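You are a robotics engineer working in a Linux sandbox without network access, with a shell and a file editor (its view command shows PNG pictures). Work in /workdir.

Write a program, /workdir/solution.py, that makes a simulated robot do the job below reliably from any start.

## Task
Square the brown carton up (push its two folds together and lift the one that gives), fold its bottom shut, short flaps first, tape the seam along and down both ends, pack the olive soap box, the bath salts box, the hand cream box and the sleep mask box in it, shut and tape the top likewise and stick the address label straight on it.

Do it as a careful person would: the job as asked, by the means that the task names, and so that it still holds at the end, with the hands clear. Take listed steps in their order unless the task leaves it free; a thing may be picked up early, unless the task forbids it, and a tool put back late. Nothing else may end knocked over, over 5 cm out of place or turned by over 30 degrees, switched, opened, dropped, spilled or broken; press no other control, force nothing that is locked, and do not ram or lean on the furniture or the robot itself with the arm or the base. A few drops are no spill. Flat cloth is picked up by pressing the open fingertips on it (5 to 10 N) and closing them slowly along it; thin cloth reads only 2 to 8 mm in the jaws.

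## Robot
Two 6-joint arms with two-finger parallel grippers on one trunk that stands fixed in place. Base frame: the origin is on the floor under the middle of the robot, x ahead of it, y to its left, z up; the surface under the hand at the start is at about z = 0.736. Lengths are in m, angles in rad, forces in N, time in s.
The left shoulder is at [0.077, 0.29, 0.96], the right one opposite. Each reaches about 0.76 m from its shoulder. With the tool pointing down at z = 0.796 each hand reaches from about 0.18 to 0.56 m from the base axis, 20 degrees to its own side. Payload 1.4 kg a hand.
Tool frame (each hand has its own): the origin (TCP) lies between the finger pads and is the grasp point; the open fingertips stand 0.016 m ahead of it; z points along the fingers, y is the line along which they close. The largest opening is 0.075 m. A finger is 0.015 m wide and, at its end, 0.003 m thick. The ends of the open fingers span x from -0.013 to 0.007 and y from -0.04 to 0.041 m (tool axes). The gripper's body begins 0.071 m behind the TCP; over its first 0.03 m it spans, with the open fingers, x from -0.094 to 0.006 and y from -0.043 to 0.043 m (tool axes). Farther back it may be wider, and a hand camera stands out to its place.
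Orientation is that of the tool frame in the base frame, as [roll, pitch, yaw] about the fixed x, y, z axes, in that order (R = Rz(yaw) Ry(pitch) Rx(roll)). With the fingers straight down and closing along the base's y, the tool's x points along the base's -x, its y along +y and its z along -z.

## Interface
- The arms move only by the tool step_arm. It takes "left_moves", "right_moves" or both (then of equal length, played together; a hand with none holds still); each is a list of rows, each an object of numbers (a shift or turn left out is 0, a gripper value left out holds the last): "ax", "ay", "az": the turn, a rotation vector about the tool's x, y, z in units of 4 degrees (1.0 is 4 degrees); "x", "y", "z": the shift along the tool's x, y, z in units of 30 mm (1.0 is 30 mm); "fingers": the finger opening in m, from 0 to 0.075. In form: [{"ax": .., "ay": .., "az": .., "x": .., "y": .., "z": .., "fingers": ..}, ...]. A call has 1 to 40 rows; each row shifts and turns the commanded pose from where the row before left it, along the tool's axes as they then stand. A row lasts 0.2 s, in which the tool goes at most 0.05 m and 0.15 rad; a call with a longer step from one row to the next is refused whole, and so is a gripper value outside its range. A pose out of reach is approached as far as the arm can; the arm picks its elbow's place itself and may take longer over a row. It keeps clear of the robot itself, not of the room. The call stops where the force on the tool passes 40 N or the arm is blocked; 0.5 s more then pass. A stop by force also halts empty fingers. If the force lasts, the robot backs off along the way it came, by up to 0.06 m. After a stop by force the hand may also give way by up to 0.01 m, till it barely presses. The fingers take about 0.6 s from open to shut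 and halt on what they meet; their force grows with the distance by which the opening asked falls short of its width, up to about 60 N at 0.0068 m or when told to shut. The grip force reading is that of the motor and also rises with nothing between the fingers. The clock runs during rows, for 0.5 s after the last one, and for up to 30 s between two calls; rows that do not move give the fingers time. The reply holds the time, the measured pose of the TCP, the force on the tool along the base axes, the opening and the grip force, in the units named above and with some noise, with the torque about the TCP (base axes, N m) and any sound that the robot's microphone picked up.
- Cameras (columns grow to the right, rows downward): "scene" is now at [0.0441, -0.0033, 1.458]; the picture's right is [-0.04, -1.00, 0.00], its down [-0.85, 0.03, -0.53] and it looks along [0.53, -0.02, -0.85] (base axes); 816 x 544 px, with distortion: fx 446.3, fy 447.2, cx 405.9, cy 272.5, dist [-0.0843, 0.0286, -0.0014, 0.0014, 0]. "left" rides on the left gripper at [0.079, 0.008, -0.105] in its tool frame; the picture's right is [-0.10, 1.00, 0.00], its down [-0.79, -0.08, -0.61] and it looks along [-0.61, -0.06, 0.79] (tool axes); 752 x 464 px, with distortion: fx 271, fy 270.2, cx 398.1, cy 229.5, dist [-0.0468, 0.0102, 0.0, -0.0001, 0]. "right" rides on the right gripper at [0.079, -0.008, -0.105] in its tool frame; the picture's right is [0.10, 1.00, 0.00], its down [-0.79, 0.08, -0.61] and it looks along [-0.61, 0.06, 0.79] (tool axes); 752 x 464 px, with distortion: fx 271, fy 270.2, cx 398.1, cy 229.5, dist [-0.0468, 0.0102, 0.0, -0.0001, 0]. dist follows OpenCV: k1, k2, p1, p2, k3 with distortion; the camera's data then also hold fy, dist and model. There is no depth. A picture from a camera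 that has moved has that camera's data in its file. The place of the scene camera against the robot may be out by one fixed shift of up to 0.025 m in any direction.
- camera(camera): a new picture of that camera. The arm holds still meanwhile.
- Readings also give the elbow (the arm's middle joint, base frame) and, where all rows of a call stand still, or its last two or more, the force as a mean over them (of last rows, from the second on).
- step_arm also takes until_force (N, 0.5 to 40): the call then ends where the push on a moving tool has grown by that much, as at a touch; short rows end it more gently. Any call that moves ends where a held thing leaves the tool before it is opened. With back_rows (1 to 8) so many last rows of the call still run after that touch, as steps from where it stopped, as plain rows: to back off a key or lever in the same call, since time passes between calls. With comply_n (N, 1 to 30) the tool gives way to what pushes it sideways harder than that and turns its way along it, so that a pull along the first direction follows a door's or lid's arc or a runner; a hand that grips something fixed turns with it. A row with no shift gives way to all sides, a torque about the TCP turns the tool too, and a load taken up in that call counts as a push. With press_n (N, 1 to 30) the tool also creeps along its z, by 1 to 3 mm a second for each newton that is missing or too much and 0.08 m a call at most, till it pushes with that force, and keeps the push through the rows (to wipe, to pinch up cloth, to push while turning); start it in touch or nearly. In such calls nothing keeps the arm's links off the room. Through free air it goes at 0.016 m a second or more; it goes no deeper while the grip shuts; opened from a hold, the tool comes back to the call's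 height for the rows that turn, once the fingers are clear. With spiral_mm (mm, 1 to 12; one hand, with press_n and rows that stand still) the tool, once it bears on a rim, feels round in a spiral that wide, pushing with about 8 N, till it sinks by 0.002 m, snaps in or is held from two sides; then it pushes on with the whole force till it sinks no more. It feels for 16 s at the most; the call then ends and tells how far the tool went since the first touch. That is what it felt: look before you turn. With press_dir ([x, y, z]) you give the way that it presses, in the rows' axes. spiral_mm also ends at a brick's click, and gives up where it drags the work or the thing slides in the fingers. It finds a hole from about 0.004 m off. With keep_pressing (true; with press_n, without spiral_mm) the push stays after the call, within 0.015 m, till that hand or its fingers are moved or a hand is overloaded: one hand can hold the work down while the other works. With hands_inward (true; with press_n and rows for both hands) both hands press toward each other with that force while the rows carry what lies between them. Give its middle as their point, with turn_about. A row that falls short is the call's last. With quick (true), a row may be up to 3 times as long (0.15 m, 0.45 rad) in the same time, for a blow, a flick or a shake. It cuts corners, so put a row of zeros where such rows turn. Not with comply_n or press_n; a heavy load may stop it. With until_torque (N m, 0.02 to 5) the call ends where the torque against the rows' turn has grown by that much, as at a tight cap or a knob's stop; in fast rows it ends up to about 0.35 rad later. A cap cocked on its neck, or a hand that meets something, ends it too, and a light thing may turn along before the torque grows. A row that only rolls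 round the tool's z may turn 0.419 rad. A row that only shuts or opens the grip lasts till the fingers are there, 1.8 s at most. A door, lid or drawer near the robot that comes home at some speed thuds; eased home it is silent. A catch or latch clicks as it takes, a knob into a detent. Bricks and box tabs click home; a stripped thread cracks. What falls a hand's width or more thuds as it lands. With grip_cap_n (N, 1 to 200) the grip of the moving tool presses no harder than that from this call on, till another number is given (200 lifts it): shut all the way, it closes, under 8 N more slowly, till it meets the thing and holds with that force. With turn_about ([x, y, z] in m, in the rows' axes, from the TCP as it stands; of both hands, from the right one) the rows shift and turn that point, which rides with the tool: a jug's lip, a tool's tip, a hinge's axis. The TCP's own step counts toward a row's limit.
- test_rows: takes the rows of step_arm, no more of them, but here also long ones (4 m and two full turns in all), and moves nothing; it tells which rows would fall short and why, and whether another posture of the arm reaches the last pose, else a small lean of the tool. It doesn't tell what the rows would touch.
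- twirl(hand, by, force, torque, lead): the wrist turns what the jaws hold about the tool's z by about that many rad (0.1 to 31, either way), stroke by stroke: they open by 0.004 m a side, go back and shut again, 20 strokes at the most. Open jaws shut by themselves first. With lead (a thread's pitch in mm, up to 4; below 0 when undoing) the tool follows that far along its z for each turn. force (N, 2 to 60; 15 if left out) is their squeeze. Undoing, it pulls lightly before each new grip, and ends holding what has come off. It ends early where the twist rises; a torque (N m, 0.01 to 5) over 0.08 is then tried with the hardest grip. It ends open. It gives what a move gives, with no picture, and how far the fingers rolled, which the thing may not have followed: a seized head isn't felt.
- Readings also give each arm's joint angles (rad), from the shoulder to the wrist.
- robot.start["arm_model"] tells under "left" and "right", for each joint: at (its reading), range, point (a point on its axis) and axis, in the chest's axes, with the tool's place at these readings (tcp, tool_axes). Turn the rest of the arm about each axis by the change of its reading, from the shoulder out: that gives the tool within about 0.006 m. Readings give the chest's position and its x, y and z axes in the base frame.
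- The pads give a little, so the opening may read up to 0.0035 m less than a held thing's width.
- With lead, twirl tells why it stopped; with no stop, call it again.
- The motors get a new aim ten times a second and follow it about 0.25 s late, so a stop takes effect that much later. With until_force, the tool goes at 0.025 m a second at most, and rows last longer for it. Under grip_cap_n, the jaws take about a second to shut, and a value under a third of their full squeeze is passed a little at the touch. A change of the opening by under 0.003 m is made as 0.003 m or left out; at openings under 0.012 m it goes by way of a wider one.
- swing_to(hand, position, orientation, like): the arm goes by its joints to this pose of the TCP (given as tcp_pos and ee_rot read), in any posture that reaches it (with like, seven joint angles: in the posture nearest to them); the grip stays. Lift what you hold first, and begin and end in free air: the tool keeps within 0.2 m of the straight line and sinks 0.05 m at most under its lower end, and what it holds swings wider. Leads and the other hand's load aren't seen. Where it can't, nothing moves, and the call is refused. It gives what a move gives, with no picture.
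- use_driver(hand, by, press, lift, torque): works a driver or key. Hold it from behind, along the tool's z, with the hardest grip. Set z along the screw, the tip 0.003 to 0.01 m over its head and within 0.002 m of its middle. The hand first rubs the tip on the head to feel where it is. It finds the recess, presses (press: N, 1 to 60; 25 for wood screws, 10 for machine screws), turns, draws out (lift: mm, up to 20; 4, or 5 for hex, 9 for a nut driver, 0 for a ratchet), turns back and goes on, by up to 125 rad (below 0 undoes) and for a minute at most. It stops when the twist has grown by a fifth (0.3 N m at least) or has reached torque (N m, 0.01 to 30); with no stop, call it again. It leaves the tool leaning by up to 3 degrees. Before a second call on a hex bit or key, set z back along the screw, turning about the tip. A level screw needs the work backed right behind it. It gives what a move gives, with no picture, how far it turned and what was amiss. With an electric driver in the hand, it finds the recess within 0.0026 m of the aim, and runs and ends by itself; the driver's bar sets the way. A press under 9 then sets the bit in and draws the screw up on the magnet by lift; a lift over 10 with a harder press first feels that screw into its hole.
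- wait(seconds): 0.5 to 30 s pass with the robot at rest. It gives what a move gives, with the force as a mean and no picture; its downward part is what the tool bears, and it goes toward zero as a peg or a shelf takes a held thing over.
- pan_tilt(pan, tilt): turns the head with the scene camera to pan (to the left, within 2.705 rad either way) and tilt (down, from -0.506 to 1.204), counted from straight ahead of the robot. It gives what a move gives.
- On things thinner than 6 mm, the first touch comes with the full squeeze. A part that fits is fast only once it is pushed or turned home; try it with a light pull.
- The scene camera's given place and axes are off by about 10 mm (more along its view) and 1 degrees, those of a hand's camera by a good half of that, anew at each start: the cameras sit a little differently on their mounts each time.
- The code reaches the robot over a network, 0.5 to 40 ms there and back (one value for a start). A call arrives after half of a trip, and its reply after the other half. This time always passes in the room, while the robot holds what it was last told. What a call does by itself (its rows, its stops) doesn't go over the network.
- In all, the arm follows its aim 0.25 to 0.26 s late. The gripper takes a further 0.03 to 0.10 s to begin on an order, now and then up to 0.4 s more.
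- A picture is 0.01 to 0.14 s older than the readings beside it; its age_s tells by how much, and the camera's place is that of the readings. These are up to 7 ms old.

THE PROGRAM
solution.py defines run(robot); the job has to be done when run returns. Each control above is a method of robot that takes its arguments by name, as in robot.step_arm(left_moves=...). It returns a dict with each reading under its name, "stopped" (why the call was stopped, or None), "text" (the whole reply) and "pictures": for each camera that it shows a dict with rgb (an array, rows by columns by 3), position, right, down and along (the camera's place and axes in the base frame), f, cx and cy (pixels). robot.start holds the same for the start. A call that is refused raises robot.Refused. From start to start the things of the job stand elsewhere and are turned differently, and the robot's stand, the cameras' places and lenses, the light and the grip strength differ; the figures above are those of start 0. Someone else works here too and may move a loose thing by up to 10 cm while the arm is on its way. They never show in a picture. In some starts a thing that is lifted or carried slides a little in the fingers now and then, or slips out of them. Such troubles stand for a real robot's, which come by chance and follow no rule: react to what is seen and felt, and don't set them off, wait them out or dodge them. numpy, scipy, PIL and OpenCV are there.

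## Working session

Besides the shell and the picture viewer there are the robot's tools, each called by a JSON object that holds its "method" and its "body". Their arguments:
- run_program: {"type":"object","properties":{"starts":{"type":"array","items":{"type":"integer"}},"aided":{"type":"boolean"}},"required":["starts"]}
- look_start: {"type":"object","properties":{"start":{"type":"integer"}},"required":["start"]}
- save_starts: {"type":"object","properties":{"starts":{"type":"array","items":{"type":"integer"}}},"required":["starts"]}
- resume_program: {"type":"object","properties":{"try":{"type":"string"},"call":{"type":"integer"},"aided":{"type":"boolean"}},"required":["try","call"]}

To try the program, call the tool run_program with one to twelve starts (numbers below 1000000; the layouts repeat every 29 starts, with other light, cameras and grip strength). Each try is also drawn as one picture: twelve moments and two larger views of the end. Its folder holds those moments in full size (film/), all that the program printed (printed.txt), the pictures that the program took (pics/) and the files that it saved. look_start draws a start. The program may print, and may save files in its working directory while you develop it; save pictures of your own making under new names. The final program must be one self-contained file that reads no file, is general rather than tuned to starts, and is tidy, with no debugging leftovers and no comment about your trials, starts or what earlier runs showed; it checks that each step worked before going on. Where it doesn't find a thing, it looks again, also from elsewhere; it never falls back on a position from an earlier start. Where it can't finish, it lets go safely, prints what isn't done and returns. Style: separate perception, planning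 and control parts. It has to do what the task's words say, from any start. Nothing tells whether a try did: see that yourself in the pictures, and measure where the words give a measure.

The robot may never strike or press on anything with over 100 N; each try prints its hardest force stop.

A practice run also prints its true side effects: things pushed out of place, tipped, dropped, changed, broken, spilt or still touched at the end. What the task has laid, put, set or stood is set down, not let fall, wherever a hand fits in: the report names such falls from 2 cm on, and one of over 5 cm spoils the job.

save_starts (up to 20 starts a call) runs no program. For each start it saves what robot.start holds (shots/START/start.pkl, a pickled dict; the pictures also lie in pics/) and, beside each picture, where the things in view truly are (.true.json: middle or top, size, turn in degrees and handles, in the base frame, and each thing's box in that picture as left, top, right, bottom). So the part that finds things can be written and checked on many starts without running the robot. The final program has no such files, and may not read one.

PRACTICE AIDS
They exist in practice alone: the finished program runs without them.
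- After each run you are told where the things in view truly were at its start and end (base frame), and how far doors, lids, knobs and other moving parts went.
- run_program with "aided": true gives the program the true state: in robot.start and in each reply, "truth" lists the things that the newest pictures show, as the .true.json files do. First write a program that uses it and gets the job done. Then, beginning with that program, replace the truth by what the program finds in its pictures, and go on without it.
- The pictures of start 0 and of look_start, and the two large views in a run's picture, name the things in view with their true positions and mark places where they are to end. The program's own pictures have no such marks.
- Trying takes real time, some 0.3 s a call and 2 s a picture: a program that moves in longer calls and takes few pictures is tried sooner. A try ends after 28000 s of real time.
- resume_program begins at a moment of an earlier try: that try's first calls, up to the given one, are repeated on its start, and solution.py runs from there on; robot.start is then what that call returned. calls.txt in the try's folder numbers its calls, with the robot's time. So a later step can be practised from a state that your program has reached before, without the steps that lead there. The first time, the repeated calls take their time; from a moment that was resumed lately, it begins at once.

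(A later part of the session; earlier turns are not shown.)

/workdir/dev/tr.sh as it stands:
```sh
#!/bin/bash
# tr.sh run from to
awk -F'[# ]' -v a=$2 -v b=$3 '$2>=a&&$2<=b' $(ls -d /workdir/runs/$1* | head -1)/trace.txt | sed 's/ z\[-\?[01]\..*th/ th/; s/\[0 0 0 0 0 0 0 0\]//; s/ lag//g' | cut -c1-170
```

{"method": "run_program", "body": {"starts": [39,40,41,42,44,45,46,47], "aided": true}}

```text
start 39: the program ran to its end; ended at 1362 s after 781 calls; force stops 0; side effects: none; picture: runs/088_start39/film.png
truly, at the start (base frame, m): brown carton middle [0.544, -0.253, 0.749], turned -115.0 degrees; olive soap box middle [0.485, 0.015, 0.763], turned -82.0 degrees; brown carton inside top [0.504, -0.234, 0.831], turned -115.0 degrees; bath salts box middle [0.456, 0.103, 0.768], turned -1.0 degrees; hand cream box middle [0.59, -0.003, 0.763], turned -83.0 degrees; sleep mask box middle [0.618, 0.153, 0.761], turned 133.0 degrees; address label middle [0.706, -0.002, 0.823], turned -76.0 degrees; brown carton front bottom flap middle [0.462, -0.215, 0.749], turned to 0.0 degrees (shut 90.0, open 0.0); brown carton left bottom flap middle [0.478, -0.189, 0.756], turned to 0.0 degrees (shut 90.0, open 0.0); brown carton back bottom flap middle [0.394, -0.359, 0.759], turned to 0.0 degrees (shut 90.0, open 0.0); brown carton left wall middle [0.557, -0.226, 0.756], turned to 2.0 degrees (shut 90.0, open 0.0); brown carton back wall middle [0.477, -0.398, 0.759], turned to 178.0 degrees (shut 90.0, open 0.0); brown carton left top flap middle [0.636, -0.263, 0.756], turned to 0.0 degrees (shut 90.0, open 0.0); brown carton front top flap middle [0.627, -0.292, 0.749], turned to 0.0 degrees (shut 90.0, open 0.0); twine spool middle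 [0.58, 0.261, 0.79], turned -96.0 degrees; brown carton back top flap middle [0.559, -0.437, 0.759], turned to 0.0 degrees (shut 90.0, open 0.0)
truly, at the end (base frame, m): brown carton middle [0.545, -0.19, 0.8], turned -70.0 degrees; address label middle [0.439, -0.23, 0.852], turned -163.0 degrees; brown carton right top flap middle [0.492, -0.286, 0.847], turned to 90.0 degrees (shut 90.0, open 0.0); brown carton back top flap middle [0.43, -0.234, 0.85], turned to 90.2 degrees (shut 90.0, open 0.0); brown carton right wall middle [0.506, -0.324, 0.8], turned to 89.1 degrees (shut 90.0, open 0.0); brown carton back wall middle [0.392, -0.248, 0.8], turned to 90.9 degrees (shut 90.0, open 0.0); brown carton front top flap middle [0.507, -0.204, 0.85], turned to 90.2 degrees (shut 90.0, open 0.0); red tape gun middle [0.609, -0.623, 0.777], turned 5.0 degrees; brown carton left top flap middle [0.445, -0.152, 0.847], turned to 90.0 degrees (shut 90.0, open 0.0); note pad middle [0.466, -0.803, 0.753], turned -104.0 degrees
truly, parts that move: brown carton front bottom flap turns from 90 (shut) to 0 (open) degrees: 0 at the start, -3.5 to 90.3 on the way, 90 at the end; brown carton left bottom flap turns from 90 (shut) to 0 (open) degrees: 0 at the start, -41.7 to 127.2 on the way, 89.7 at the end; brown carton back bottom flap turns from 90 (shut) to 0 (open) degrees: 0 at the start, -1.5 to 90.3 on the way, 90 at the end; brown carton left wall turns from 90 (shut) to 0 (open) degrees: 2 at the start, 2 to 130.2 on the way, 89.1 at the end; brown carton back wall turns from 90 (shut) to 0 (open) degrees: 178 at the start, 49.8 to 178 on the way, 90.9 at the end; brown carton left top flap turns from 90 (shut) to 0 (open) degrees: 0 at the start, -1.5 to 118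 on the way, 90 at the end; brown carton front top flap turns from 90 (shut) to 0 (open) degrees: 0 at the start, -1.4 to 90.3 on the way, 90.2 at the end; brown carton back top flap turns from 90 (shut) to 0 (open) degrees: 0 at the start, -2.8 to 90.3 on the way, 90.2 at the end
Trouble with sticking the label on: the left hand has missed its grip.

start 40: the program ran to its end; ended at 1281 s after 713 calls; force stops 0; side effects: none; picture: runs/088_start40/film.png
truly, at the start (base frame, m): brown carton middle [0.532, -0.187, 0.738], turned -96.0 degrees; olive soap box middle [0.569, 0.157, 0.75], turned 138.0 degrees; brown carton inside top [0.487, -0.183, 0.819], turned -96.0 degrees; bath salts box middle [0.434, 0.136, 0.755], turned 27.0 degrees; hand cream box middle [0.615, -0.007, 0.75], turned -149.0 degrees; sleep mask box middle [0.412, 0.272, 0.748], turned -115.0 degrees; address label middle [0.661, 0.119, 0.811], turned -88.0 degrees; brown carton left bottom flap middle [0.448, -0.148, 0.744], turned to 0.0 degrees (shut 90.0, open 0.0); brown carton front bottom flap middle [0.441, -0.178, 0.738], turned to 0.0 degrees (shut 90.0, open 0.0); brown carton back bottom flap middle [0.425, -0.337, 0.747], turned to 0.0 degrees (shut 90.0, open 0.0); brown carton left wall middle [0.535, -0.157, 0.744], turned to 2.0 degrees (shut 90.0, open 0.0); twine spool middle [0.529, 0.314, 0.782], turned -89.0 degrees; brown carton back wall middle [0.516, -0.346, 0.747], turned to 178.0 degrees (shut 90.0, open 0.0); brown carton left top flap middle [0.622, -0.166, 0.744], turned to 0.0 degrees (shut 90.0, open 0.0); brown carton front top flap middle [0.623, -0.196, 0.738], turned to 0.0 degrees (shut 90.0, open 0.0)
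truly, at the end (base frame, m): brown carton middle [0.542, -0.107, 0.788], turned -53.0 degrees; address label middle [0.44, -0.174, 0.841], turned -149.0 degrees; brown carton back top flap middle [0.443, -0.18, 0.839], turned to 90.2 degrees (shut 90.0, open 0.0); brown carton back wall middle [0.41, -0.205, 0.788], turned to 90.0 degrees (shut 90.0, open 0.0); brown carton right top flap middle [0.518, -0.213, 0.835], turned to 90.0 degrees (shut 90.0, open 0.0); brown carton right wall middle [0.542, -0.246, 0.788], turned to 90.0 degrees (shut 90.0, open 0.0); red tape gun middle [0.645, -0.526, 0.765], turned 27.0 degrees; note pad middle [0.539, -0.756, 0.742], turned -97.0 degrees
truly, parts that move: brown carton left bottom flap turns from 90 (shut) to 0 (open) degrees: 0 at the start, -42 to 132.7 on the way, 89.7 at the end; brown carton front bottom flap turns from 90 (shut) to 0 (open) degrees: 0 at the start, -3.5 to 90.3 on the way, 90 at the end; brown carton back bottom flap turns from 90 (shut) to 0 (open) degrees: 0 at the start, -1.4 to 90.3 on the way, 90 at the end; brown carton left wall turns from 90 (shut) to 0 (open) degrees: 2 at the start, 2 to 133.1 on the way, 90 at the end; brown carton back wall turns from 90 (shut) to 0 (open) degrees: 178 at the start, 46.9 to 178 on the way, 90 at the end; brown carton left top flap turns from 90 (shut) to 0 (open) degrees: 0 at the start, -1.5 to 133.5 on the way, 90 at the end; brown carton front top flap turns from 90 (shut) to 0 (open) degrees: 0 at the start, -2.9 to 90.3 on the way, 90.2 at the end; brown carton back top flap turns from 90 (shut) to 0 (open) degrees: 0 at the start, -3.1 to 90.3 on the way, 90.2 at the end

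start 41: the program ran to its end; ended at 1638 s after 898 calls; force stops 0; side effects: none; picture: runs/088_start41/film.png
truly, at the start (base frame, m): brown carton middle [0.518, -0.205, 0.743], turned -80.0 degrees; olive soap box middle [0.456, 0.074, 0.755], turned -109.0 degrees; brown carton inside top [0.474, -0.213, 0.825], turned -80.0 degrees; bath salts box middle [0.54, 0.114, 0.76], turned -69.0 degrees; hand cream box middle [0.59, -0.002, 0.755], turned 124.0 degrees; sleep mask box middle [0.748, 0.125, 0.754], turned 137.0 degrees; address label middle [0.729, -0.009, 0.816], turned -117.0 degrees; brown carton left bottom flap middle [0.427, -0.191, 0.75], turned to 0.0 degrees (shut 90.0, open 0.0); brown carton front bottom flap middle [0.428, -0.221, 0.743], turned to 0.0 degrees (shut 90.0, open 0.0); brown carton left wall middle [0.513, -0.175, 0.75], turned to 2.0 degrees (shut 90.0, open 0.0); brown carton back bottom flap middle [0.457, -0.379, 0.752], turned to 0.0 degrees (shut 90.0, open 0.0); twine spool middle [0.573, 0.273, 0.786], turned -94.0 degrees; brown carton left top flap middle [0.599, -0.16, 0.75], turned to 0.0 degrees (shut 90.0, open 0.0); brown carton back wall middle [0.547, -0.362, 0.752], turned to 178.0 degrees (shut 90.0, open 0.0); brown carton front top flap middle [0.608, -0.189, 0.743], turned to 0.0 degrees (shut 90.0, open 0.0)
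truly, at the end (base frame, m): brown carton middle [0.548, -0.116, 0.794], turned -52.0 degrees; address label middle [0.454, -0.191, 0.846], turned -147.0 degrees; red tape gun middle [0.563, -0.571, 0.77], turned -16.0 degrees; brown carton back top flap middle [0.452, -0.193, 0.844], turned to 90.2 degrees (shut 90.0, open 0.0); brown carton back wall middle [0.419, -0.218, 0.794], turned to 90.8 degrees (shut 90.0, open 0.0); brown carton right top flap middle [0.527, -0.223, 0.84], turned to 90.0 degrees (shut 90.0, open 0.0); brown carton right wall middle [0.552, -0.255, 0.794], turned to 89.2 degrees (shut 90.0, open 0.0); note pad middle [0.487, -0.794, 0.747], turned -102.0 degrees
truly, parts that move: brown carton left bottom flap turns from 90 (shut) to 0 (open) degrees: 0 at the start, -38 to 128.3 on the way, 89.7 at the end; brown carton front bottom flap turns from 90 (shut) to 0 (open) degrees: 0 at the start, -3.4 to 90.3 on the way, 90 at the end; brown carton left wall turns from 90 (shut) to 0 (open) degrees: 2 at the start, 2 to 128 on the way, 89.2 at the end; brown carton back bottom flap turns from 90 (shut) to 0 (open) degrees: 0 at the start, -2.8 to 90.3 on the way, 90 at the end; brown carton left top flap turns from 90 (shut) to 0 (open) degrees: 0 at the start, -0.5 to 110.6 on the way, 89.9 at the end; brown carton back wall turns from 90 (shut) to 0 (open) degrees: 178 at the start, 52 to 178 on the way, 90.8 at the end; brown carton front top flap turns from 90 (shut) to 0 (open) degrees: 0 at the start, 0 to 90.3 on the way, 90.2 at the end; brown carton back top flap turns from 90 (shut) to 0 (open) degrees: 0 at the start, -2.6 to 90.3 on the way, 90.2 at the end
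Trouble with packing the olive soap box: the olive soap box is not where it was.
Trouble with packing the sleep mask box: the arms have no room for it.

start 42: the program ran to its end; ended at 1321 s after 800 calls; force stops 0; side effects: none; picture: runs/088_start42/film.png
truly, at the start (base frame, m): brown carton middle [0.348, -0.061, 0.733], turned -70.0 degrees; olive soap box middle [0.383, 0.144, 0.748], turned -74.0 degrees; brown carton inside top [0.306, -0.076, 0.815], turned -70.0 degrees; bath salts box middle [0.277, 0.344, 0.753], turned 62.0 degrees; hand cream box middle [0.469, 0.341, 0.748], turned -50.0 degrees; sleep mask box middle [0.365, 0.244, 0.745], turned -2.0 degrees; address label middle [0.563, 0.17, 0.807], turned -78.0 degrees; brown carton left wall middle [0.337, -0.033, 0.74], turned to 2.0 degrees (shut 90.0, open 0.0); brown carton left bottom flap middle [0.255, -0.063, 0.74], turned to 0.0 degrees (shut 90.0, open 0.0); brown carton front bottom flap middle [0.262, -0.092, 0.733], turned to 0.0 degrees (shut 90.0, open 0.0); brown carton left top flap middle [0.419, -0.002, 0.74], turned to 0.0 degrees (shut 90.0, open 0.0); brown carton front top flap middle [0.434, -0.029, 0.733], turned to 0.0 degrees (shut 90.0, open 0.0); brown carton back wall middle [0.403, -0.211, 0.743], turned to 178.0 degrees (shut 90.0, open 0.0); brown carton back bottom flap middle [0.318, -0.242, 0.743], turned to 0.0 degrees (shut 90.0, open 0.0); brown carton back top flap middle [0.489, -0.179, 0.743], turned to 0.0 degrees (shut 90.0, open 0.0); twine spool middle [0.366, 0.418, 0.776], turned -85.0 degrees
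truly, at the end (base frame, m): brown carton middle [0.475, -0.129, 0.784], turned -60.0 degrees; address label middle [0.52, 0.156, 0.801], turned -76.0 degrees; label feeder middle [0.589, 0.176, 0.769], turned -78.0 degrees; brown carton left wall middle [0.349, -0.072, 0.784], turned to 89.7 degrees (shut 90.0, open 0.0); brown carton front top flap middle [0.44, -0.149, 0.834], turned to 90.3 degrees (shut 90.0, open 0.0); red tape gun middle [0.399, -0.547, 0.76], turned 32.0 degrees; brown carton back top flap middle [0.369, -0.19, 0.834], turned to 90.3 degrees (shut 90.0, open 0.0); toilet roll middle [0.586, 0.428, 0.781], turned 95.0 degrees; note pad middle [0.456, -0.648, 0.737], turned -93.0 degrees; brown carton right top flap middle [0.439, -0.231, 0.831], turned to 90.0 degrees (shut 90.0, open 0.0); brown carton back wall middle [0.333, -0.21, 0.784], turned to 90.3 degrees (shut 90.0, open 0.0); brown carton right wall middle [0.459, -0.267, 0.784], turned to 89.7 degrees (shut 90.0, open 0.0); leaflet middle [0.8, -0.046, 0.864], turned -84.0 degrees; toilet roll middle [0.811, 0.279, 0.781], turned -125.0 degrees
truly, parts that move: brown carton left wall turns from 90 (shut) to 0 (open) degrees: 2 at the start, 2 to 134.5 on the way, 89.7 at the end; brown carton left bottom flap turns from 90 (shut) to 0 (open) degrees: 0 at the start, -43.6 to 128.6 on the way, 89.7 at the end; brown carton front bottom flap turns from 90 (shut) to 0 (open) degrees: 0 at the start, -3.6 to 90.3 on the way, 90 at the end; brown carton left top flap turns from 90 (shut) to 0 (open) degrees: 0 at the start, -1.3 to 132.8 on the way, 90 at the end; brown carton front top flap turns from 90 (shut) to 0 (open) degrees: 0 at the start, -4 to 90.3 on the way, 90.3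 at the end; brown carton back wall turns from 90 (shut) to 0 (open) degrees: 178 at the start, 45.5 to 178 on the way, 90.3 at the end; brown carton back bottom flap turns from 90 (shut) to 0 (open) degrees: 0 at the start, -5.4 to 90.3 on the way, 90 at the end; brown carton back top flap turns from 90 (shut) to 0 (open) degrees: 0 at the start, -3.3 to 90.3 on the way, 90.3 at the end
Trouble with squaring the carton up: an arm was stopped: stopped in row 8 (right hand): the arm was blocked (hand on something out
Trouble with packing the sleep mask box: an arm was stopped: stopped in row 4 (left hand): the held thing left the tool; the comma
Trouble with sticking the label on: the left hand has missed its grip.
Trouble with sticking the label on: the left hand has missed its grip.
Trouble with sticking the label on: the left hand has missed its grip.

start 44: the program ran to its end; ended at 1524 s after 922 calls; force stops 0; side effects: none; picture: runs/088_start44/film.png
truly, at the start (base frame, m): brown carton middle [0.513, -0.222, 0.75], turned -98.0 degrees; olive soap box middle [0.433, 0.023, 0.763], turned 86.0 degrees; brown carton inside top [0.468, -0.216, 0.832], turned -98.0 degrees; bath salts box middle [0.5, 0.029, 0.767], turned 91.0 degrees; hand cream box middle [0.571, -0.023, 0.763], turned -62.0 degrees; sleep mask box middle [0.455, 0.141, 0.761], turned -6.0 degrees; address label middle [0.7, 0.039, 0.824], turned -73.0 degrees; brown carton left bottom flap middle [0.43, -0.181, 0.757], turned to 0.0 degrees (shut 90.0, open 0.0); brown carton front bottom flap middle [0.422, -0.21, 0.75], turned to 0.0 degrees (shut 90.0, open 0.0); brown carton left wall middle [0.517, -0.192, 0.757], turned to 2.0 degrees (shut 90.0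, open 0.0); twine spool middle [0.573, 0.284, 0.79], turned -94.0 degrees; brown carton back bottom flap middle [0.401, -0.369, 0.76], turned to 0.0 degrees (shut 90.0, open 0.0); brown carton right bottom flap middle [0.401, -0.399, 0.753], turned to -0.0 degrees (shut 90.0, open 0.0); brown carton back wall middle [0.491, -0.381, 0.76], turned to 178.0 degrees (shut 90.0, open 0.0); brown carton left top flap middle [0.603, -0.204, 0.757], turned to 0.0 degrees (shut 90.0, open 0.0); brown carton front top flap middle [0.603, -0.234, 0.75], turned to 0.0 degrees (shut 90.0, open 0.0)
truly, at the end (base frame, m): brown carton middle [0.556, -0.132, 0.801], turned -61.0 degrees; address label middle [0.7, 0.039, 0.824], turned -73.0 degrees; brown carton left top flap middle [0.451, -0.111, 0.848], turned to 89.7 degrees (shut 90.0, open 0.0); red tape gun middle [0.474, -0.593, 0.777], turned 35.0 degrees; brown carton front top flap middle [0.521, -0.152, 0.852], turned to 89.9 degrees (shut 90.0, open 0.0); brown carton back top flap middle [0.45, -0.194, 0.852], turned to 90.0 degrees (shut 90.0, open 0.0); brown carton left wall middle [0.431, -0.076, 0.801], turned to 89.1 degrees (shut 90.0, open 0.0); brown carton right top flap middle [0.52, -0.236, 0.848], turned to 89.7 degrees (shut 90.0, open 0.0); brown carton back wall middle [0.415, -0.214, 0.801], turned to 90.9 degrees (shut 90.0, open 0.0); note pad middle [0.495, -0.783, 0.755], turned -102.0 degrees; brown carton right wall middle [0.54, -0.271, 0.801], turned to 89.1 degrees (shut 90.0, open 0.0); toilet roll middle [0.724, -0.807, 0.8], turned -64.0 degrees; label feeder middle [0.725, 0.046, 0.786], turned -73.0 degrees
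truly, parts that move: brown carton left bottom flap turns from 90 (shut) to 0 (open) degrees: 0 at the start, -40.8 to 131.9 on the way, 89.7 at the end; brown carton front bottom flap turns from 90 (shut) to 0 (open) degrees: 0 at the start, -2.2 to 90.3 on the way, 90 at the end; brown carton left wall turns from 90 (shut) to 0 (open) degrees: 2 at the start, 2 to 132.3 on the way, 89.1 at the end; brown carton back bottom flap turns from 90 (shut) to 0 (open) degrees: 0 at the start, -1.6 to 90.3 on the way, 90 at the end; brown carton right bottom flap turns from 90 (shut) to 0 (open) degrees: -0 at the start, -5.6 to 129.3 on the way, 89.7 at the end; brown carton back wall turns from 90 (shut) to 0 (open) degrees: 178 at the start, 47.7 to 178 on the way, 90.9 at the end; brown carton left top flap turns from 90 (shut) to 0 (open) degrees: 0 at the start, -1.4 to 130.4 on the way, 89.7 at the end; brown carton front top flap turns from 90 (shut) to 0 (open) degrees: 0 at the start, -5.9 to 90.3 on the way, 89.9 at the end
Trouble with shutting and taping the bottom: the tape gun in the hand is not to be seen.
Trouble with packing the hand cream box: the right hand has slipped or is caught.
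Trouble with packing the hand cream box: the right hand has slipped or is caught.
Trouble with shutting and taping the top: the right hand has slipped or is caught.
Trouble with shutting and taping the top: the tape gun in the hand is not to be seen.
Trouble with shutting and taping the top: the right hand has slipped or is caught.

start 45: the program ran to its end; ended at 1217 s after 685 calls; force stops 0; side effects: none; picture: runs/088_start45/film.png
truly, at the start (base frame, m): brown carton middle [0.498, -0.152, 0.741], turned -82.0 degrees; olive soap box middle [0.46, 0.084, 0.754], turned 12.0 degrees; brown carton inside top [0.454, -0.158, 0.823], turned -82.0 degrees; bath salts box middle [0.472, 0.259, 0.759], turned 14.0 degrees; hand cream box middle [0.591, 0.092, 0.754], turned 114.0 degrees; sleep mask box middle [0.623, 0.228, 0.752], turned 84.0 degrees; address label middle [0.694, 0.014, 0.814], turned -87.0 degrees; brown carton left bottom flap middle [0.407, -0.134, 0.748], turned to 0.0 degrees (shut 90.0, open 0.0); brown carton front bottom flap middle [0.407, -0.164, 0.741], turned to 0.0 degrees (shut 90.0, open 0.0); brown carton left wall middle [0.494, -0.122, 0.748], turned to 2.0 degrees (shut 90.0, open 0.0); brown carton back bottom flap middle [0.429, -0.323, 0.75], turned to 0.0 degrees (shut 90.0, open 0.0); brown carton left top flap middle [0.581, -0.111, 0.748], turned to 0.0 degrees (shut 90.0, open 0.0); brown carton back wall middle [0.519, -0.31, 0.75], turned to 178.0 degrees (shut 90.0, open 0.0); brown carton front top flap middle [0.588, -0.14, 0.741], turned to 0.0 degrees (shut 90.0, open 0.0); brown carton back top flap middle [0.61, -0.298, 0.75], turned to 0.0 degrees (shut 90.0, open 0.0);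 twine spool middle [0.58, 0.322, 0.784], turned -97.0 degrees
truly, at the end (base frame, m): brown carton middle [0.528, -0.148, 0.792], turned -62.0 degrees; address label middle [0.425, -0.199, 0.844], turned -152.0 degrees; brown carton right top flap middle [0.489, -0.25, 0.838], turned to 90.0 degrees (shut 90.0, open 0.0); red tape gun middle [0.555, -0.556, 0.768], turned -7.0 degrees; brown carton back top flap middle [0.419, -0.206, 0.842], turned to 90.2 degrees (shut 90.0, open 0.0); brown carton right wall middle [0.508, -0.286, 0.792], turned to 89.8 degrees (shut 90.0, open 0.0); brown carton back wall middle [0.383, -0.225, 0.792], turned to 90.2 degrees (shut 90.0, open 0.0); note pad middle [0.442, -0.739, 0.745], turned -105.0 degrees; brown carton front top flap middle [0.492, -0.167, 0.842], turned to 90.2 degrees (shut 90.0, open 0.0)
truly, parts that move: brown carton left bottom flap turns from 90 (shut) to 0 (open) degrees: 0 at the start, -39.9 to 132.7 on the way, 89.7 at the end; brown carton front bottom flap turns from 90 (shut) to 0 (open) degrees: 0 at the start, -3.9 to 90.3 on the way, 90 at the end; brown carton left wall turns from 90 (shut) to 0 (open) degrees: 2 at the start, 2 to 132.3 on the way, 89.8 at the end; brown carton back bottom flap turns from 90 (shut) to 0 (open) degrees: 0 at the start, -1.3 to 90.3 on the way, 90 at the end; brown carton left top flap turns from 90 (shut) to 0 (open) degrees: 0 at the start, -4.3 to 134.9 on the way, 90 at the end; brown carton back wall turns from 90 (shut) to 0 (open) degrees: 178 at the start, 47.7 to 178 on the way, 90.2 at the end; brown carton front top flap turns from 90 (shut) to 0 (open) degrees: 0 at the start, -3.3 to 90.3 on the way, 90.2 at the end; brown carton back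 top flap turns from 90 (shut) to 0 (open) degrees: 0 at the start, -3 to 90.3 on the way, 90.2 at the end

start 46: the program ran to its end; ended at 932 s after 619 calls; force stops 0; side effects: none; picture: runs/088_start46/film.png
truly, at the start (base frame, m): brown carton middle [0.454, -0.267, 0.741], turned -73.0 degrees; olive soap box middle [0.283, -0.107, 0.754], turned -57.0 degrees; brown carton inside top [0.411, -0.279, 0.822], turned -73.0 degrees; bath salts box middle [0.316, 0.075, 0.759], turned 162.0 degrees; hand cream box middle [0.431, -0.016, 0.754], turned -12.0 degrees; sleep mask box middle [0.479, 0.111, 0.752], turned -64.0 degrees; address label middle [0.566, -0.054, 0.814], turned -105.0 degrees; twine spool middle [0.44, 0.216, 0.784], turned -97.0 degrees; brown carton left bottom flap middle [0.361, -0.263, 0.747], turned to 0.0 degrees (shut 90.0, open 0.0); brown carton front bottom flap middle [0.366, -0.293, 0.741], turned to 0.0 degrees (shut 90.0, open 0.0); brown carton left wall middle [0.445, -0.238, 0.747], turned to 2.0 degrees (shut 90.0, open 0.0); brown carton back bottom flap middle [0.412, -0.446, 0.75], turned to 0.0 degrees (shut 90.0, open 0.0); brown carton back wall middle [0.5, -0.42, 0.75], turned to 178.0 degrees (shut 90.0, open 0.0); brown carton left top flap middle [0.529, -0.213, 0.747], turned to 0.0 degrees (shut 90.0, open 0.0); brown carton front top flap middle [0.541, -0.24, 0.741], turned to 0.0 degrees (shut 90.0, open 0.0); brown carton back top flap middle [0.587, -0.394, 0.75], turned to 0.0 degrees (shut 90.0, open 0.0)
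truly, at the end (base frame, m): brown carton middle [0.305, -0.098, 0.87], turned -88.0 degrees; olive soap box middle [0.347, 0.249, 0.754], turned -117.0 degrees; brown carton inside top [0.387, -0.095, 0.915], turned -88.0 degrees; bath salts box middle [0.316, 0.075, 0.759], turned 162.0 degrees; hand cream box middle [0.323, 0.157, 0.754], turned -31.0 degrees; sleep mask box middle [0.479, 0.111, 0.752], turned -64.0 degrees; address label middle [0.593, -0.012, 0.814], turned -110.0 degrees; twine spool middle [0.44, 0.216, 0.784], turned -97.0 degrees; brown carton left wall middle [0.383, 0.014, 0.87], turned to 87.6 degrees (shut 90.0, open 0.0); brown carton left top flap middle [0.383, 0.014, 0.783], turned to -0.3 degrees (shut 90.0, open 0.0); red tape gun middle [0.457, -0.589, 0.768], turned 38.0 degrees; toilet roll middle [0.657, 0.181, 0.79], turned 83.0 degrees; brown carton front bottom flap middle [0.346, -0.096, 0.921], turned to 90.2 degrees (shut 90.0, open 0.0); brown carton front top flap middle [0.305, -0.098, 0.779], turned to 0.6 degrees (shut 90.0, open 0.0); brown carton back bottom flap middle [0.428, -0.1, 0.921], turned to 90.3 degrees (shut 90.0, open 0.0); brown carton back wall middle [0.469, -0.098, 0.87], turned to 92.4 degrees (shut 90.0, open 0.0)
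truly, parts that move: brown carton left bottom flap turns from 90 (shut) to 0 (open) degrees: 0 at the start, -40.3 to 131.2 on the way, 90 at the end; brown carton front bottom flap turns from 90 (shut) to 0 (open) degrees: 0 at the start, -2.8 to 90.3 on the way, 90.2 at the end; brown carton left wall turns from 90 (shut) to 0 (open) degrees: 2 at the start, 2 to 135 on the way, 87.6 at the end; brown carton back bottom flap turns from 90 (shut) to 0 (open) degrees: 0 at the start, -1.3 to 90.3 on the way, 90.3 at the end; brown carton back wall turns from 90 (shut) to 0 (open) degrees: 178 at the start, 45.1 to 178 on the way, 92.4 at the end; brown carton left top flap turns from 90 (shut) to 0 (open) degrees: 0 at the start, -1.5 to 4 on the way, -0.3 at the end; brown carton front top flap turns from 90 (shut) to 0 (open) degrees: 0 at the start, -0.9 to 2 on the way, 0.6 at the end; brown carton back top flap turns from 90 (shut) to 0 (open) degrees: 0 at the start, -0.7 to 17.7 on the way, 5.3 at the end
Trouble with squaring the carton up: the left hand has slipped or is caught.
Trouble with squaring the carton up: the left hand has slipped or is caught.
Trouble with packing the olive soap box: the left hand has slipped or is caught.
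Trouble with packing the olive soap box: the left hand has slipped or is caught.
Trouble with packing the olive soap box: the left hand has slipped or is caught.

start 47: the program ran to its end; ended at 1325 s after 746 calls; force stops 0; side effects: none; picture: runs/088_start47/film.png
truly, at the start (base frame, m): olive soap box middle [0.419, 0.041, 0.763], turned -90.0 degrees; brown carton inside top [0.478, -0.157, 0.831], turned -93.0 degrees; bath salts box middle [0.406, 0.131, 0.769], turned 37.0 degrees; hand cream box middle [0.534, 0.005, 0.763], turned 176.0 degrees; sleep mask box middle [0.633, 0.166, 0.761], turned 4.0 degrees; address label middle [0.649, 0.043, 0.822], turned -93.0 degrees; brown carton front bottom flap middle [0.431, -0.155, 0.749], turned to 0.0 degrees (shut 90.0, open 0.0); brown carton left bottom flap middle [0.437, -0.125, 0.756], turned to 0.0 degrees (shut 90.0, open 0.0); brown carton back bottom flap middle [0.422, -0.314, 0.758], turned to 0.0 degrees (shut 90.0, open 0.0); brown carton left wall middle [0.524, -0.13, 0.756], turned to 2.0 degrees (shut 90.0, open 0.0); brown carton back wall middle [0.514, -0.319, 0.758], turned to 178.0 degrees (shut 90.0, open 0.0); brown carton left top flap middle [0.612, -0.135, 0.756], turned to 0.0 degrees (shut 90.0, open 0.0); brown carton front top flap middle [0.614, -0.165, 0.749], turned to 0.0 degrees (shut 90.0, open 0.0); twine spool middle [0.529, 0.301, 0.793], turned -93.0 degrees; brown carton back top flap middle [0.605, -0.325, 0.758], turned to 0.0 degrees (shut 90.0, open 0.0); label feeder middle [0.675, 0.042, 0.785], turned -93.0 degrees
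truly, at the end (base frame, m): brown carton middle [0.509, -0.126, 0.8], turned -58.0 degrees; address label middle [0.413, -0.19, 0.852], turned -146.0 degrees; red tape gun middle [0.526, -0.548, 0.776], turned 2.0 degrees; brown carton right top flap middle [0.477, -0.231, 0.846], turned to 90.0 degrees (shut 90.0, open 0.0); brown carton back top flap middle [0.405, -0.193, 0.85], turned to 90.2 degrees (shut 90.0, open 0.0); brown carton right wall middle [0.498, -0.266, 0.8], turned to 89.1 degrees (shut 90.0, open 0.0); brown carton back wall middle [0.371, -0.214, 0.8], turned to 90.9 degrees (shut 90.0, open 0.0); note pad middle [0.458, -0.767, 0.753], turned -101.0 degrees; brown carton front top flap middle [0.474, -0.148, 0.85], turned to 90.2 degrees (shut 90.0, open 0.0); brown carton left top flap middle [0.403, -0.11, 0.846], turned to 90.0 degrees (shut 90.0, open 0.0); twine spool middle [0.529, 0.301, 0.793], turned -93.0 degrees
truly, parts that move: brown carton front bottom flap turns from 90 (shut) to 0 (open) degrees: 0 at the start, -3.5 to 90.3 on the way, 90 at the end; brown carton left bottom flap turns from 90 (shut) to 0 (open) degrees: 0 at the start, -38.4 to 134.6 on the way, 89.7 at the end; brown carton back bottom flap turns from 90 (shut) to 0 (open) degrees: 0 at the start, -1.4 to 90.3 on the way, 90 at the end; brown carton left wall turns from 90 (shut) to 0 (open) degrees: 2 at the start, 2 to 130.6 on the way, 89.1 at the end; brown carton back wall turns from 90 (shut) to 0 (open) degrees: 178 at the start, 49.4 to 178 on the way, 90.9 at the end; brown carton left top flap turns from 90 (shut) to 0 (open) degrees: 0 at the start, -2.5 to 127.7 on the way, 90 at the end; brown carton front top flap turns from 90 (shut)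 to 0 (open) degrees: 0 at the start, -4.3 to 90.3 on the way, 90.2 at the end; brown carton back top flap turns from 90 (shut) to 0 (open) degrees: 0 at the start, -3.4 to 90.3 on the way, 90.2 at the end
```

```bash
cd /workdir
grep -v heard runs/088_start46/log.txt | cut -c1-190
```

```text
== step 1 at call 54 t 102 cpu 18
> #54 move_box (0.34 0.25 -143) 
> #77 shift_flat (0.42 -0.30 -91) 
> #103 open_up (0.43 -0.29 -91) 
Trouble with squaring the carton up: the left hand has slipped or is caught.
> #146 open_up (0.42 -0.27 -94) 
Trouble with squaring the carton up: the left hand has slipped or is caught.
> #191 move_box (0.32 0.16 -31) 
> #215 open_up (0.41 -0.20 -106) 
> #247 stand_up (0.33 -0.12 -79) 
== step 2 at call 289 t 451 cpu 82
> #289 move_gun (0.46 -0.58 39) 
> #304 tuck (0.34 -0.11 -90) 
> #326 fold (0.42 -0.16 -55) 
#352 carton d[8 -2 1] r[1 0 -1] th88 up[60 83 -2 88] lo[0 0 0 0] ERR d[0 0 -2] r[0 0 0] th1 up[17 -1 0 -1] lo[-1 0 -1 0] ag0.80
> #367 tape (0.41 -0.17 -57) 
#372 gun d[-4 -3 0] r[0 0 -1] ERR d[-8 -3 0] r[0 0 -1]
tape shares [1.0, 1.0, 1.0]
== step 3 at call 435 t 691 cpu 96
> #435 lay_down (0.40 -0.12 -93) 
#455 find carton d[-8 33 -8] r[90 -3 3] th89 up[0 0 3 1] lo[90 90 90 90] ERR d[-1 0 -81] r[0 0 -1] th1 up[-90 -90 -87 -89] lo[0 90 0 0] ag0.82
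== step 4 at call 455 t 731 cpu 100
> #455 pack (-0.04 0.04 0) 
#469 carton d[1 0 0] r[0 0 0] th88 up[-3 0 5 7] lo[90 90 90 90] ERR d[0 2 -81] r[0 0 -1] th1 up[-93 -90 -85 0] lo[88 0 91 90] ag0.75
Trouble with packing the olive soap box: the left hand has slipped or is caught.
#483 find carton d[-16 -14 0] r[0 0 3] th88 up[1 0 2 2] lo[90 90 90 90] ERR d[-1 0 -82] r[0 0 0] th0 up[-90 -90 -88 -88] lo[0 90 0 0] ag0.82
> #501 move_box (0.35 0.25 -118) 
> #524 move_box (0.35 0.25 -118) 
> #543 pack (-0.04 0.04 0) 
#558 carton d[1 2 0] r[0 0 -1] th88 up[-2 -1 5 2] lo[90 90 90 90] ERR d[0 2 -82] r[0 0 -1] th1 up[-92 -91 -86 -88] lo[0 0 89 90] ag0.72
Trouble with packing the olive soap box: the left hand has slipped or is caught.
#572 find carton d[-3 4 -1] r[0 0 0] th88 up[1 0 2 2] lo[90 90 90 90] ERR d[-1 0 -82] r[0 0 0] th0 up[-89 -90 -89 -88] lo[0 90 0 0] ag0.79
> #590 pack (-0.04 0.04 0) 
#606 carton d[1 2 1] r[0 0 -1] th88 up[-1 0 5 2] lo[90 90 90 90] ERR d[0 2 -82] r[1 0 -1] th0 up[-91 -90 -85 -88] lo[0 0 86 90] ag0.73
Trouble with packing the olive soap box: the left hand has slipped or is caught.
== step end at call 618 t 929 cpu 125
```

```bash
cd /workdir && dev/tr.sh 088_start46 439 454 | cut -c1-140; grep "^#44[4-9]\|^#45[0-2]" runs/088_start46/trace.txt | grep -o " z\[[^]]*\]" | tr '\n' ' '; echo; dev/tr.sh 088_start46 112 123; dev/tr.sh 088_start46 157 167; cat src/40_carton.py | sed -n 95,160p
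```

```text
#439 roll_over:470 l[0 4 -5] P[2 -2 -1] w0.0 C[418 -172 870] y-53 th88 [90 90 90 90 0 0 0 0]
#442 carton d[2 0 1] r[0 0 0] th89 up[89 90 88 90] lo[0 0 0 0] ERR d[3 0 -2] r[0 1 -1] th1 up[-1 0 -2 0] lo[-1 0 0 0] ag0.85
#443 roll_over:472 l[0 3 0] P[3 -2 -1] w0.0 r[3 0 1] P[0 -1 1] w0.0 C[418 -172 870] y-53 th88 [90 90 90 90 1 0 0 0]
#444 roll_over:473 l[-1 0 1] P[9 -10 -1] w0.0 r[-1 4 2] P[-7 7 1] w0.0 C[416 -170 871] y-53 th88 [90 90 90 90 1 0 0 0]
#445 roll_over:476 l[0 2 0] P[6 -13 -1] w0.0 r[0 6 6] P[-6 8 0] w0.0 C[409 -147 904] y-69 th88 [90 90 90 90 1 0 0 0]
#446 roll_over:476 l[-4 2 -2] P[0 -10 1] w0.0 r[3 6 8] P[0 9 0] w0.0 C[396 -119 903] y-90 th88 [90 90 90 90 1 0 0 0]
#447 roll_over:476 l[-1 1 3] P[0 -10 1] w0.0 r[4 7 15] P[0 11 -2] w0.0 C[396 -119 870] y-90 th88 [90 90 90 90 1 0 0 0]
#448 roll_over:478 l[-2 2 -2] P[0 -10 0] w0.0 r[2 8 10] P[0 9 -3] w0.0 C[395 -117 870] y-90 th88 [90 90 90 90 2 0 0 0]
#449 roll_over:478 l[1 4 -1] P[0 -1 1] w0.0 r[1 2 2] P[1 -1 0] w0.0 C[394 -119 870] y-90 th88 [0 90 90 90 2 0 -1 0]
#450 roll_over:478 l[-1 3 -1] P[0 0 1] w0.0 r[1 -1 0] P[0 0 0] w0.0 C[394 -119 870] y-90 th88 [90 90 0 90 2 0 -1 0]
#451 rest:35 l[-2 -2 -1] P[0 0 0] w0.0 C[394 -119 870] y-90 th88 [90 90 90 90 2 0 -1 0]
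#452 rest:35 r[0 -1 2] P[0 1 0] w0.0 C[394 -119 870] y-90 th88 [90 90 90 90 0 0 0 0]
 z[-0. 0. 1.]  z[0.15 0.08 0.99]  z[0.55 0.06 0.83]  z[-0. 0. 1.]  z[-0. 0. 1.]  z[-0. 0. 1.]  z[-0. -0. 1.]  z[-0. -0. 1.]  z[-0. -0. 1.] 
#112 open_up:107 r[-2 1 -2] P[0 0 1] w36.0 C[424 -304 745] y-91 th2 
#113 open_up:107 r[0 1 -2] P[0 0 1] w36.0 C[424 -304 745] y-91 th2 
#114 open_up:108 l[-5 7 -2] P[1 -2 -5] w7.9 r[0 1 1] P[0 0 -3] w35.8 C[424 -304 746] y-91 th2 
#115 open_up:109 r[1 0 -1] P[0 0 -2] w23.8 C[424 -304 746] y-91 th2 
#116 open_up:113 l[0 1 1] P[0 -1 -4] w7.9 r[0 -8 0] P[1 3 -3] w24.1 C[424 -298 746] y-91 th2 
#117 open_up:114 l[-5 -13 7] P[0 -8 -3] w7.6 r[0 -5 0] P[1 11 -4] w24.7 C[423 -298 746] y-91 th2 
#118 lift:95 l[-11 -37 20] P[0 -2 -1] w7.9 r[-17 1 -1] P[3 11 -1] w24.8 C[415 -292 747] y-94 th2 [0 0 0 0 0 0 0 -2]
#119 perform:155 l[3 0 2] P[0 0 -1] w7.9 r[-2 -3 1] P[1 1 -1] w23.9 C[414 -291 745] y-94 th2 [0 0 0 0 0 0 0 -1]
#120 perform:155 l[2 -1 2] P[0 0 -1] w32.9 C[414 -291 745] y-94 th2 [0 0 0 0 0 0 0 -1]
#121 back_off:711 l[-1 2 -3] P[0 0 0] w32.9 C[414 -291 745] y-94 th2 
#122 perform:155 r[-1 -3 1] P[0 1 -1] w49.0 C[414 -291 745] y-94 th2 
#123 back_off:711 r[1 -2 1] P[0 0 -1] w49.0 C[414 -291 745] y-94 th2 [0 0 0 0 0 0 0 -1]
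#157 open_up:108 l[-7 6 -1] P[1 -2 -5] w9.9 r[0 1 2] P[0 0 -4] w32.8 C[414 -291 746] y-94 th2 [0 0 0 0 0 0 0 -1]
#158 open_up:109 r[-1 0 0] P[0 0 -3] w20.9 C[414 -292 746] y-94 th2 [0 0 0 0 0 0 0 -1]
#159 open_up:113 l[0 0 1] P[0 0 -3] w9.7 r[-1 -11 0] P[0 4 -4] w21.1 C[414 -291 746] y-94 th2 [0 0 0 0 0 0 0 -1]
#160 open_up:114 l[-10 -14 5] P[0 -7 -2] w9.5 r[-3 -7 1] P[1 11 -5] w21.8 C[411 -289 746] y-95 th2 [0 0 0 0 0 0 0 -1]
#161 lift:95 l[-11 -13 5] P[0 -7 -2] w9.5 r[-4 -6 0] P[2 11 -1] w21.8 C[411 -288 749] y-95 th4 [0 0 0 0 0 0 0 -1]
#162 lift:95 l[-14 -21 8] P[0 -5 -1] w10.4 r[-8 -5 -2] P[2 11 0] w21.8 C[409 -286 752] y-96 th3 [1 0 0 0 0 0 0 -1]
#163 lift:95 l[-38 -96 62] P[0 0 0] w10.1 r[-48 76 25] P[6 13 -3] w21.8 C[401 -210 769] y-106 th18 [1 1 0 -1 0 0 0 0]
#164 perform:155 l[1 0 1] P[0 0 0] w10.1 r[-3 -4 1] P[1 1 -1] w20.9 C[401 -212 767] y-106 th9 [1 1 0 -1 0 0 0 0]
#165 perform:155 l[1 0 1] P[0 0 0] w34.9 C[401 -212 767] y-106 th9 [1 1 0 -1 0 0 0 0]
#166 back_off:711 l[0 1 -3] P[0 0 0] w34.9 C[401 -212 767] y-106 th8 [1 1 0 -1 0 0 0 0]
#167 perform:155 r[2 -4 3] P[0 2 -3] w45.9 C[401 -214 745] y-106 th2 [1 0 0 -1 0 0 0 0]
        carton, neighbours = varied(z), [varied(z + 0.01 * step) for step in np.eye(len(z))]
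        motions, scores = map(np.vstack, zip(*(sight.linearised(carton, neighbours, reach) for sight in sights)))
        middle, covariance, rows = z, spread ** 2 * np.eye(len(z)), np.arange(len(scores)) * (2 * reach + 1)
        for _ in range(14):
            brood = rng.multivariate_normal(middle, covariance, 240)
            part, whole = np.modf(np.clip(100 * (brood - z) @ motions.T + reach, 0, 2 * reach - 0.01) + rows)
            totals = np.sum(scores.take(whole.astype(int)) * (1 - part) + scores.take(whole.astype(int) + 1) * part, 1)
            steps = brood[np.argsort(2 * np.sum(brood ** 2, 1) - totals)[:30]] - middle
            middle, covariance = middle + steps.mean(0), 0.3 * covariance + 0.7 * steps.T @ steps / len(steps)
        z = middle
    return varied(z)


def support(sights, carton):
    return sum(sight.support(carton) for sight in sights)


def agreement(sights, carton):
    """The share of a carton's outline that has board inside it, and an edge or something else outside."""
    sums = np.zeros(2)
    for sight in sights:
        _, pixels, steps, normals, outward = sight.edges(stacked(carton.panels()))
        board, edge = sight.profiles(sight.board, pixels, steps, normals * outward[:, None], np.linspace(-0.26, 0.26, 7) / sight.weight(carton))
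        ends = np.maximum(1 - board[:, -1], 2 * edge[:, 2:-2].max(1) / sight.EDGE_WORTH) * np.maximum(board[:, 0], 0) / 2
        weights = np.abs(outward) * norm(steps, axis=1) * sight.weight(carton)
        sums += weights @ ends, weights.sum()
    return sums[0] / (sums[1] + 1)


def scan_flaps(sights, carton):
    """The carton with each upper flap at the angle, of all at which it can rest, that the sights support best."""
    for wall in SIDES + ENDS:
        now = deg(carton.flaps[UPPER, wall])
        if wall in SIDES or carton.flaps[UPPER, list(SIDES)].max() < 1:
            angles = [now] + [angle for angle in (*range(-21, 60 if wall in SIDES else 85, 7), 90) if abs(angle - now) > 14]
            carton = carton.folded([wall], max(angles, key=lambda angle: support(sights, carton.folded([wall], angle)) + 15 * (angle == now)))
    return carton


def place_carton(sights, carton, spread):
    """The carton shifted and turned on the table to where its rough outline covers the most board."""
    points = local(carton.pose, np.vstack([corners(panel) for panel in carton.panels()]))
    points, weights = points[ConvexHull(points).vertices], [sight.weight(carton) ** 2 for sight in sights]

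    def pose(x):
        return carton.pose[0] + (x[0], x[1], 0.0), rot_z(x[2]) @ carton.pose[1]

    def cover(x):
        return 0.003 * sum(weight * covered(sight.view, sight.evidence, [place(pose(x), points)]) for sight, weight in zip(sights, weights))

    return carton.at(pose(search(cover, np.zeros(3), (spread, spread, 6 * spread), np.inf, 20, 1)[0]))


def find_carton(sights, guesses, doubt):
    """The carton at rest: as the first guess has it if that agrees with the sights, else as the best of them has it; or None."""
    def fitted(carton):
        for _ in range(2):
            carton = fit_carton(sights, carton, doubt(carton))
            scanned = scan_flaps(sights, carton) if carton.stands() else carton
            if np.abs(scanned.flaps - carton.flaps).max() < 0.01:
                return carton
            carton = scanned
        return fit_carton(sights, carton, doubt(carton))

    carton = fitted(guesses[0])
    if agreement(sights, carton) < 0.75:
```

```bash
cd /workdir && sed -n 160,177p src/40_carton.py; grep -n "def ways_to_rest" -A12 src/*.py | cut -d- -f3-; cat tmp/o2.py | head -40; python3 tmp/o2.py '08[48]_*' 2>&1 | cut -c1-200 | tail -24
```

```text
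    if agreement(sights, carton) < 0.75:
        carton = max([carton] + [fitted(place_carton(sights, guess, 0.06)) for guess in guesses], key=partial(support, sights))
    return carton if agreement(sights, carton) > 0.5 else None


def tape_shares(pictures, carton):
    """How much of the right end's strip, of the seam and of the left end's strip is taped; None for what is not in sight."""
    down, along = np.linspace(0.04, 0.015, 6), np.linspace(-0.1, 0.1, 21)
    shares = []
    for normal, line in ((X, [(END, 0.0, z) for z in down]), (UP, [(x, 0.0, TOP) for x in along]), (-X, [(-END, 0.0, z) for z in down])):
        points = place(carton.pose, np.array(line)[:, None] + np.outer((-0.008, 0.008, -0.055, 0.055), Y))
        worths = [unit(local(carton.pose, picture.view.pose[0]) - line[0]) @ normal * sample(picture.open, picture.view.project(points)).min()
                  for picture in pictures]
        best = pictures[np.argmax(worths)]
        colours = sample(np.dstack([best.light / 0.075, best.warm / 0.12, best.green / 0.035]), best.view.project(points))
        unlike = norm(colours[:, :2] - colours[:, 2:].mean(1, keepdims=True), axis=2)
        shares.append(np.mean(unlike > 1) if max(worths) > 0.2 else None)
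    return shares
src/05_things.py:97:def ways_to_rest(carton, height):
    """How else the carton may have come to rest at its place."""
    spot = carton.footing(height)
    standing = Carton(above(spot, LONG_HINGE + FLAP))
    if not (carton.shut(UPPER) or carton.shut(LOWER)):
        return [lying(spot, rad(angle)) for angle in (2, 26, 60)] + [Carton(standing.pose, rad(angle)) for angle in (55, 82)]
    standing = standing.folded(range(4), 90)
    return [standing, standing.at(compose(spot, ((SHORT / 2 + BOARD) * UP, rot_x(-SQUARE)))), standing.inverted().at(above(spot, TOP))]


CORNERS = np.array(list(itertools.product((-1.0, 1.0), repeat=3)))
GOODS = ("olive soap box", "bath salts box", "hand cream box", "sleep mask box")
USUAL_HALF = dict(zip(GOODS, np.array([(75, 48, 30), (70, 45, 40), (85, 34, 30), (75, 50, 26)]) / 2000))
import sys;sys.path.insert(0,'/workdir/tmp')
from o1 import *
import re
for d in sorted(sum((glob.glob('/workdir/runs/%s*'%r) for r in sys.argv[1:]),[])):
    if not os.path.exists(d+'/trace.pkl'): continue
    L=trace(d)
    for i,t in enumerate(L):
        if t['where'].startswith('lift:') and not L[i-1]['where'].startswith('lift:'):
            f=[[round(norm(eval(x))) for x in re.findall(r'ft_force: (\[.*?\])',u['text'])] for u in L[i+2:i+4]]
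            print(d.split('/')[-1][9:],t['n'],np.round([deg(true_carton(u['T']).angle) for u in L[i-5:i+5]],1),f)
31 69 [ 2.   2.   2.   2.   2.   2.   2.  12.4 18.5 29.6] [[21, 21], [19, 21]]
33 91 [ 2.   2.   2.   2.   2.   2.   2.  11.6 17.2 28.4] [[21, 20], [20, 18]]
35 93 [2. 2. 2. 2. 2. 2. 2. 2. 2. 2.] [[19, 20], [19, 21]]
35 146 [2. 2. 2. 2. 2. 2. 2. 2. 2. 2.] [[20, 20], [20, 21]]
36 96 [2. 2. 2. 2. 2. 2. 2. 2. 2. 2.] [[20, 20], [20, 22]]
37 84 [ 2.   2.   2.   2.   2.   2.1  2.1 12.2 18.8 28.7] [[19, 21], [19, 21]]
39 97 [ 2.   2.   2.   2.   2.   2.   2.   9.6 16.6 27.9] [[21, 20], [21, 20]]
40 69 [ 2.   2.   2.   2.   2.   2.   2.  12.2 19.2 29.5] [[21, 20], [21, 21]]
41 97 [ 2.   2.   2.   2.   2.   2.   2.  11.8 17.7 28.4] [[19, 18], [18, 19]]
42 95 [2. 2. 2. 2. 2. 2. 2. 2. 2. 2.] [[21, 20], [19, 20]]
42 152 [ 2.   2.   2.   2.   2.   2.   2.  10.8 16.4 27.7] [[19, 19], [19, 19]]
44 69 [ 2.   2.   2.   2.   2.   2.   2.  14.4 20.7 31.2] [[18, 19], [18, 19]]
45 71 [ 2.   2.   2.   2.   2.   2.   2.   9.4 15.3 27.1] [[19, 20], [20, 20]]
46 118 [2.  2.  2.  2.  2.  2.3 2.  2.  2.  2. ] [[2, 2], [3, 2]]
46 161 [ 2.   2.   2.   2.   2.   3.8  3.4 17.9  8.6  8.6] [[3, 12], [3, 2]]
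46 232 [ 2.   2.   2.   2.   2.   4.   8.  10.6 17.2 29.5] [[17, 22], [17, 22]]
47 94 [ 2.   2.   2.   2.   2.   2.   2.  10.1 16.2 28.1] [[20, 20], [21, 19]]
```

```bash
cd /workdir && sed -n 1,40p tmp/o1.py | cut -c1-260; python3 tmp/o1.py 088_start46 088_start42 084_start35 084_start36 088_start40 088_start47 2>&1 | cut -c1-220 | tail -24
```

```text
import sys;sys.path.insert(0,'/workdir/dev')
from dry import *
import warnings;warnings.simplefilter('ignore')
def trace(d):
    L=[];f=open(d+'/trace.pkl','rb')
    while 1:
        try: L.append(pickle.load(f))
        except EOFError: return L
def gaugeof(d):
    import types;m=sys.modules.setdefault('aid',types.ModuleType('aid'))
    if not hasattr(m,'Truth'): m.Truth=type('Truth',(),{})
    return pickle.load(open(sorted(glob.glob(d+'/job_*.pkl'))[0],'rb'))[0].senses.G
if __name__=='__main__':
  for d in sorted(sum((glob.glob('/workdir/runs/%s*'%r) for r in sys.argv[1:]),[])):
    if not os.path.exists(d+'/trace.pkl') or not glob.glob(d+'/job_*.pkl'): continue
    L=trace(d);G=None
    for i,t in enumerate(L):
        if t['where'].startswith('lift:') and not L[i-1]['where'].startswith('lift:'):
            G=G or gaugeof(d);o={h:[] for h in HANDS}
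            for u in [L[i-3]]+L[i-1:i+3]:
                if not u['where'].startswith(('lift','open')): break
                c=true_carton(u['T']);c=c.at(compose(G,c.pose))
                for h in HANDS:
                    s=SIDE[h];P=u['pose'][h];tips=place(P,[(0,k*(u['w'][h]/2+.003),.016) for k in(-1,1)]+[(0,k*(u['w'][h]/2),.016) for k in(-1,1)])
                    W_=c.wall(NEAR if h=='left' else FAR);seam=place(W_,(-LONG/2,BOARD/2,0))
                    z=np.sort(tips[:,2])-seam[2]
                    o[h].append(z[1] if h=='right' else z[-1])
            R=L[i-1]['pose']['right'][1];th=max(deg(true_carton(u['T']).angle) for u in L[i:i+5])
            print(d.split('/')[-1],t['n'],'R',np.round(np.array(o['right'])*1000,1),'L',np.round(np.array(o['left'])*1000,1),'lean %.0f acr %.0f'%(deg(np.arcsin(abs(R[2,1]))),deg(np.arcsin(R[2,0]))),'Lacr %.0f'%deg(np.arcsin(L[i-1]['pose']['left'][1][2,0])),'O
084_start35 93 R [-3.4 -3.5 -3.2 -3.3 -3.3] L [-2.6 -0.7 -1.4 -1.2 -1. ] lean 20 acr -1 Lacr -5 --
084_start35 146 R [-3.2 -2.4 -2.3 -3.1 -2.5] L [-2.  -0.2 -1.  -0.7 -0.2] lean 20 acr 0 Lacr -6 --
084_start36 96 R [-4.5 -4.  -4.1 -4.3 -4. ] L [-4.5 -3.7 -4.3 -4.  -0.9] lean 20 acr -0 Lacr -1 --
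088_start40 69 R [-2.5 -2.5 -1.6 -1.5 -1.9] L [-0.1 -0.8 -0.6 -1.  -1.3] lean 19 acr -9 Lacr -24 OK
088_start42 95 R [-2.9 -2.3 -2.6 -2.5 -2.8] L [-2.6 -1.7 -0.9 -1.  -0.6] lean 19 acr -0 Lacr -8 --
088_start42 152 R [-2.4 -2.3 -2.6 -2.3 -2.3] L [-3.7 -3.5 -2.6 -3.1 -3.4] lean 19 acr -0 Lacr -18 OK
088_start46 118 R [-1.4 -1.1 -1.1] L [-4.5  2.8 22.1] lean 18 acr -14 Lacr -19 --
088_start46 161 R [-2.  -1.1 -0.7 -1.3  0. ] L [-3.4  2.2  2.1 10.5 60.3] lean 18 acr -6 Lacr -20 OK
088_start46 232 R [-4.1 -3.7 -3.9 -4.1 -3.7] L [-4.1 -3.1 -3.4 -3.1 -2.7] lean 18 acr -0 Lacr -26 OK
088_start47 94 R [-2.9 -2.6 -1.5 -1.6 -2.1] L [-5.6 -4.9 -4.7 -4.9 -4.1] lean 18 acr -17 Lacr -28 OK
```

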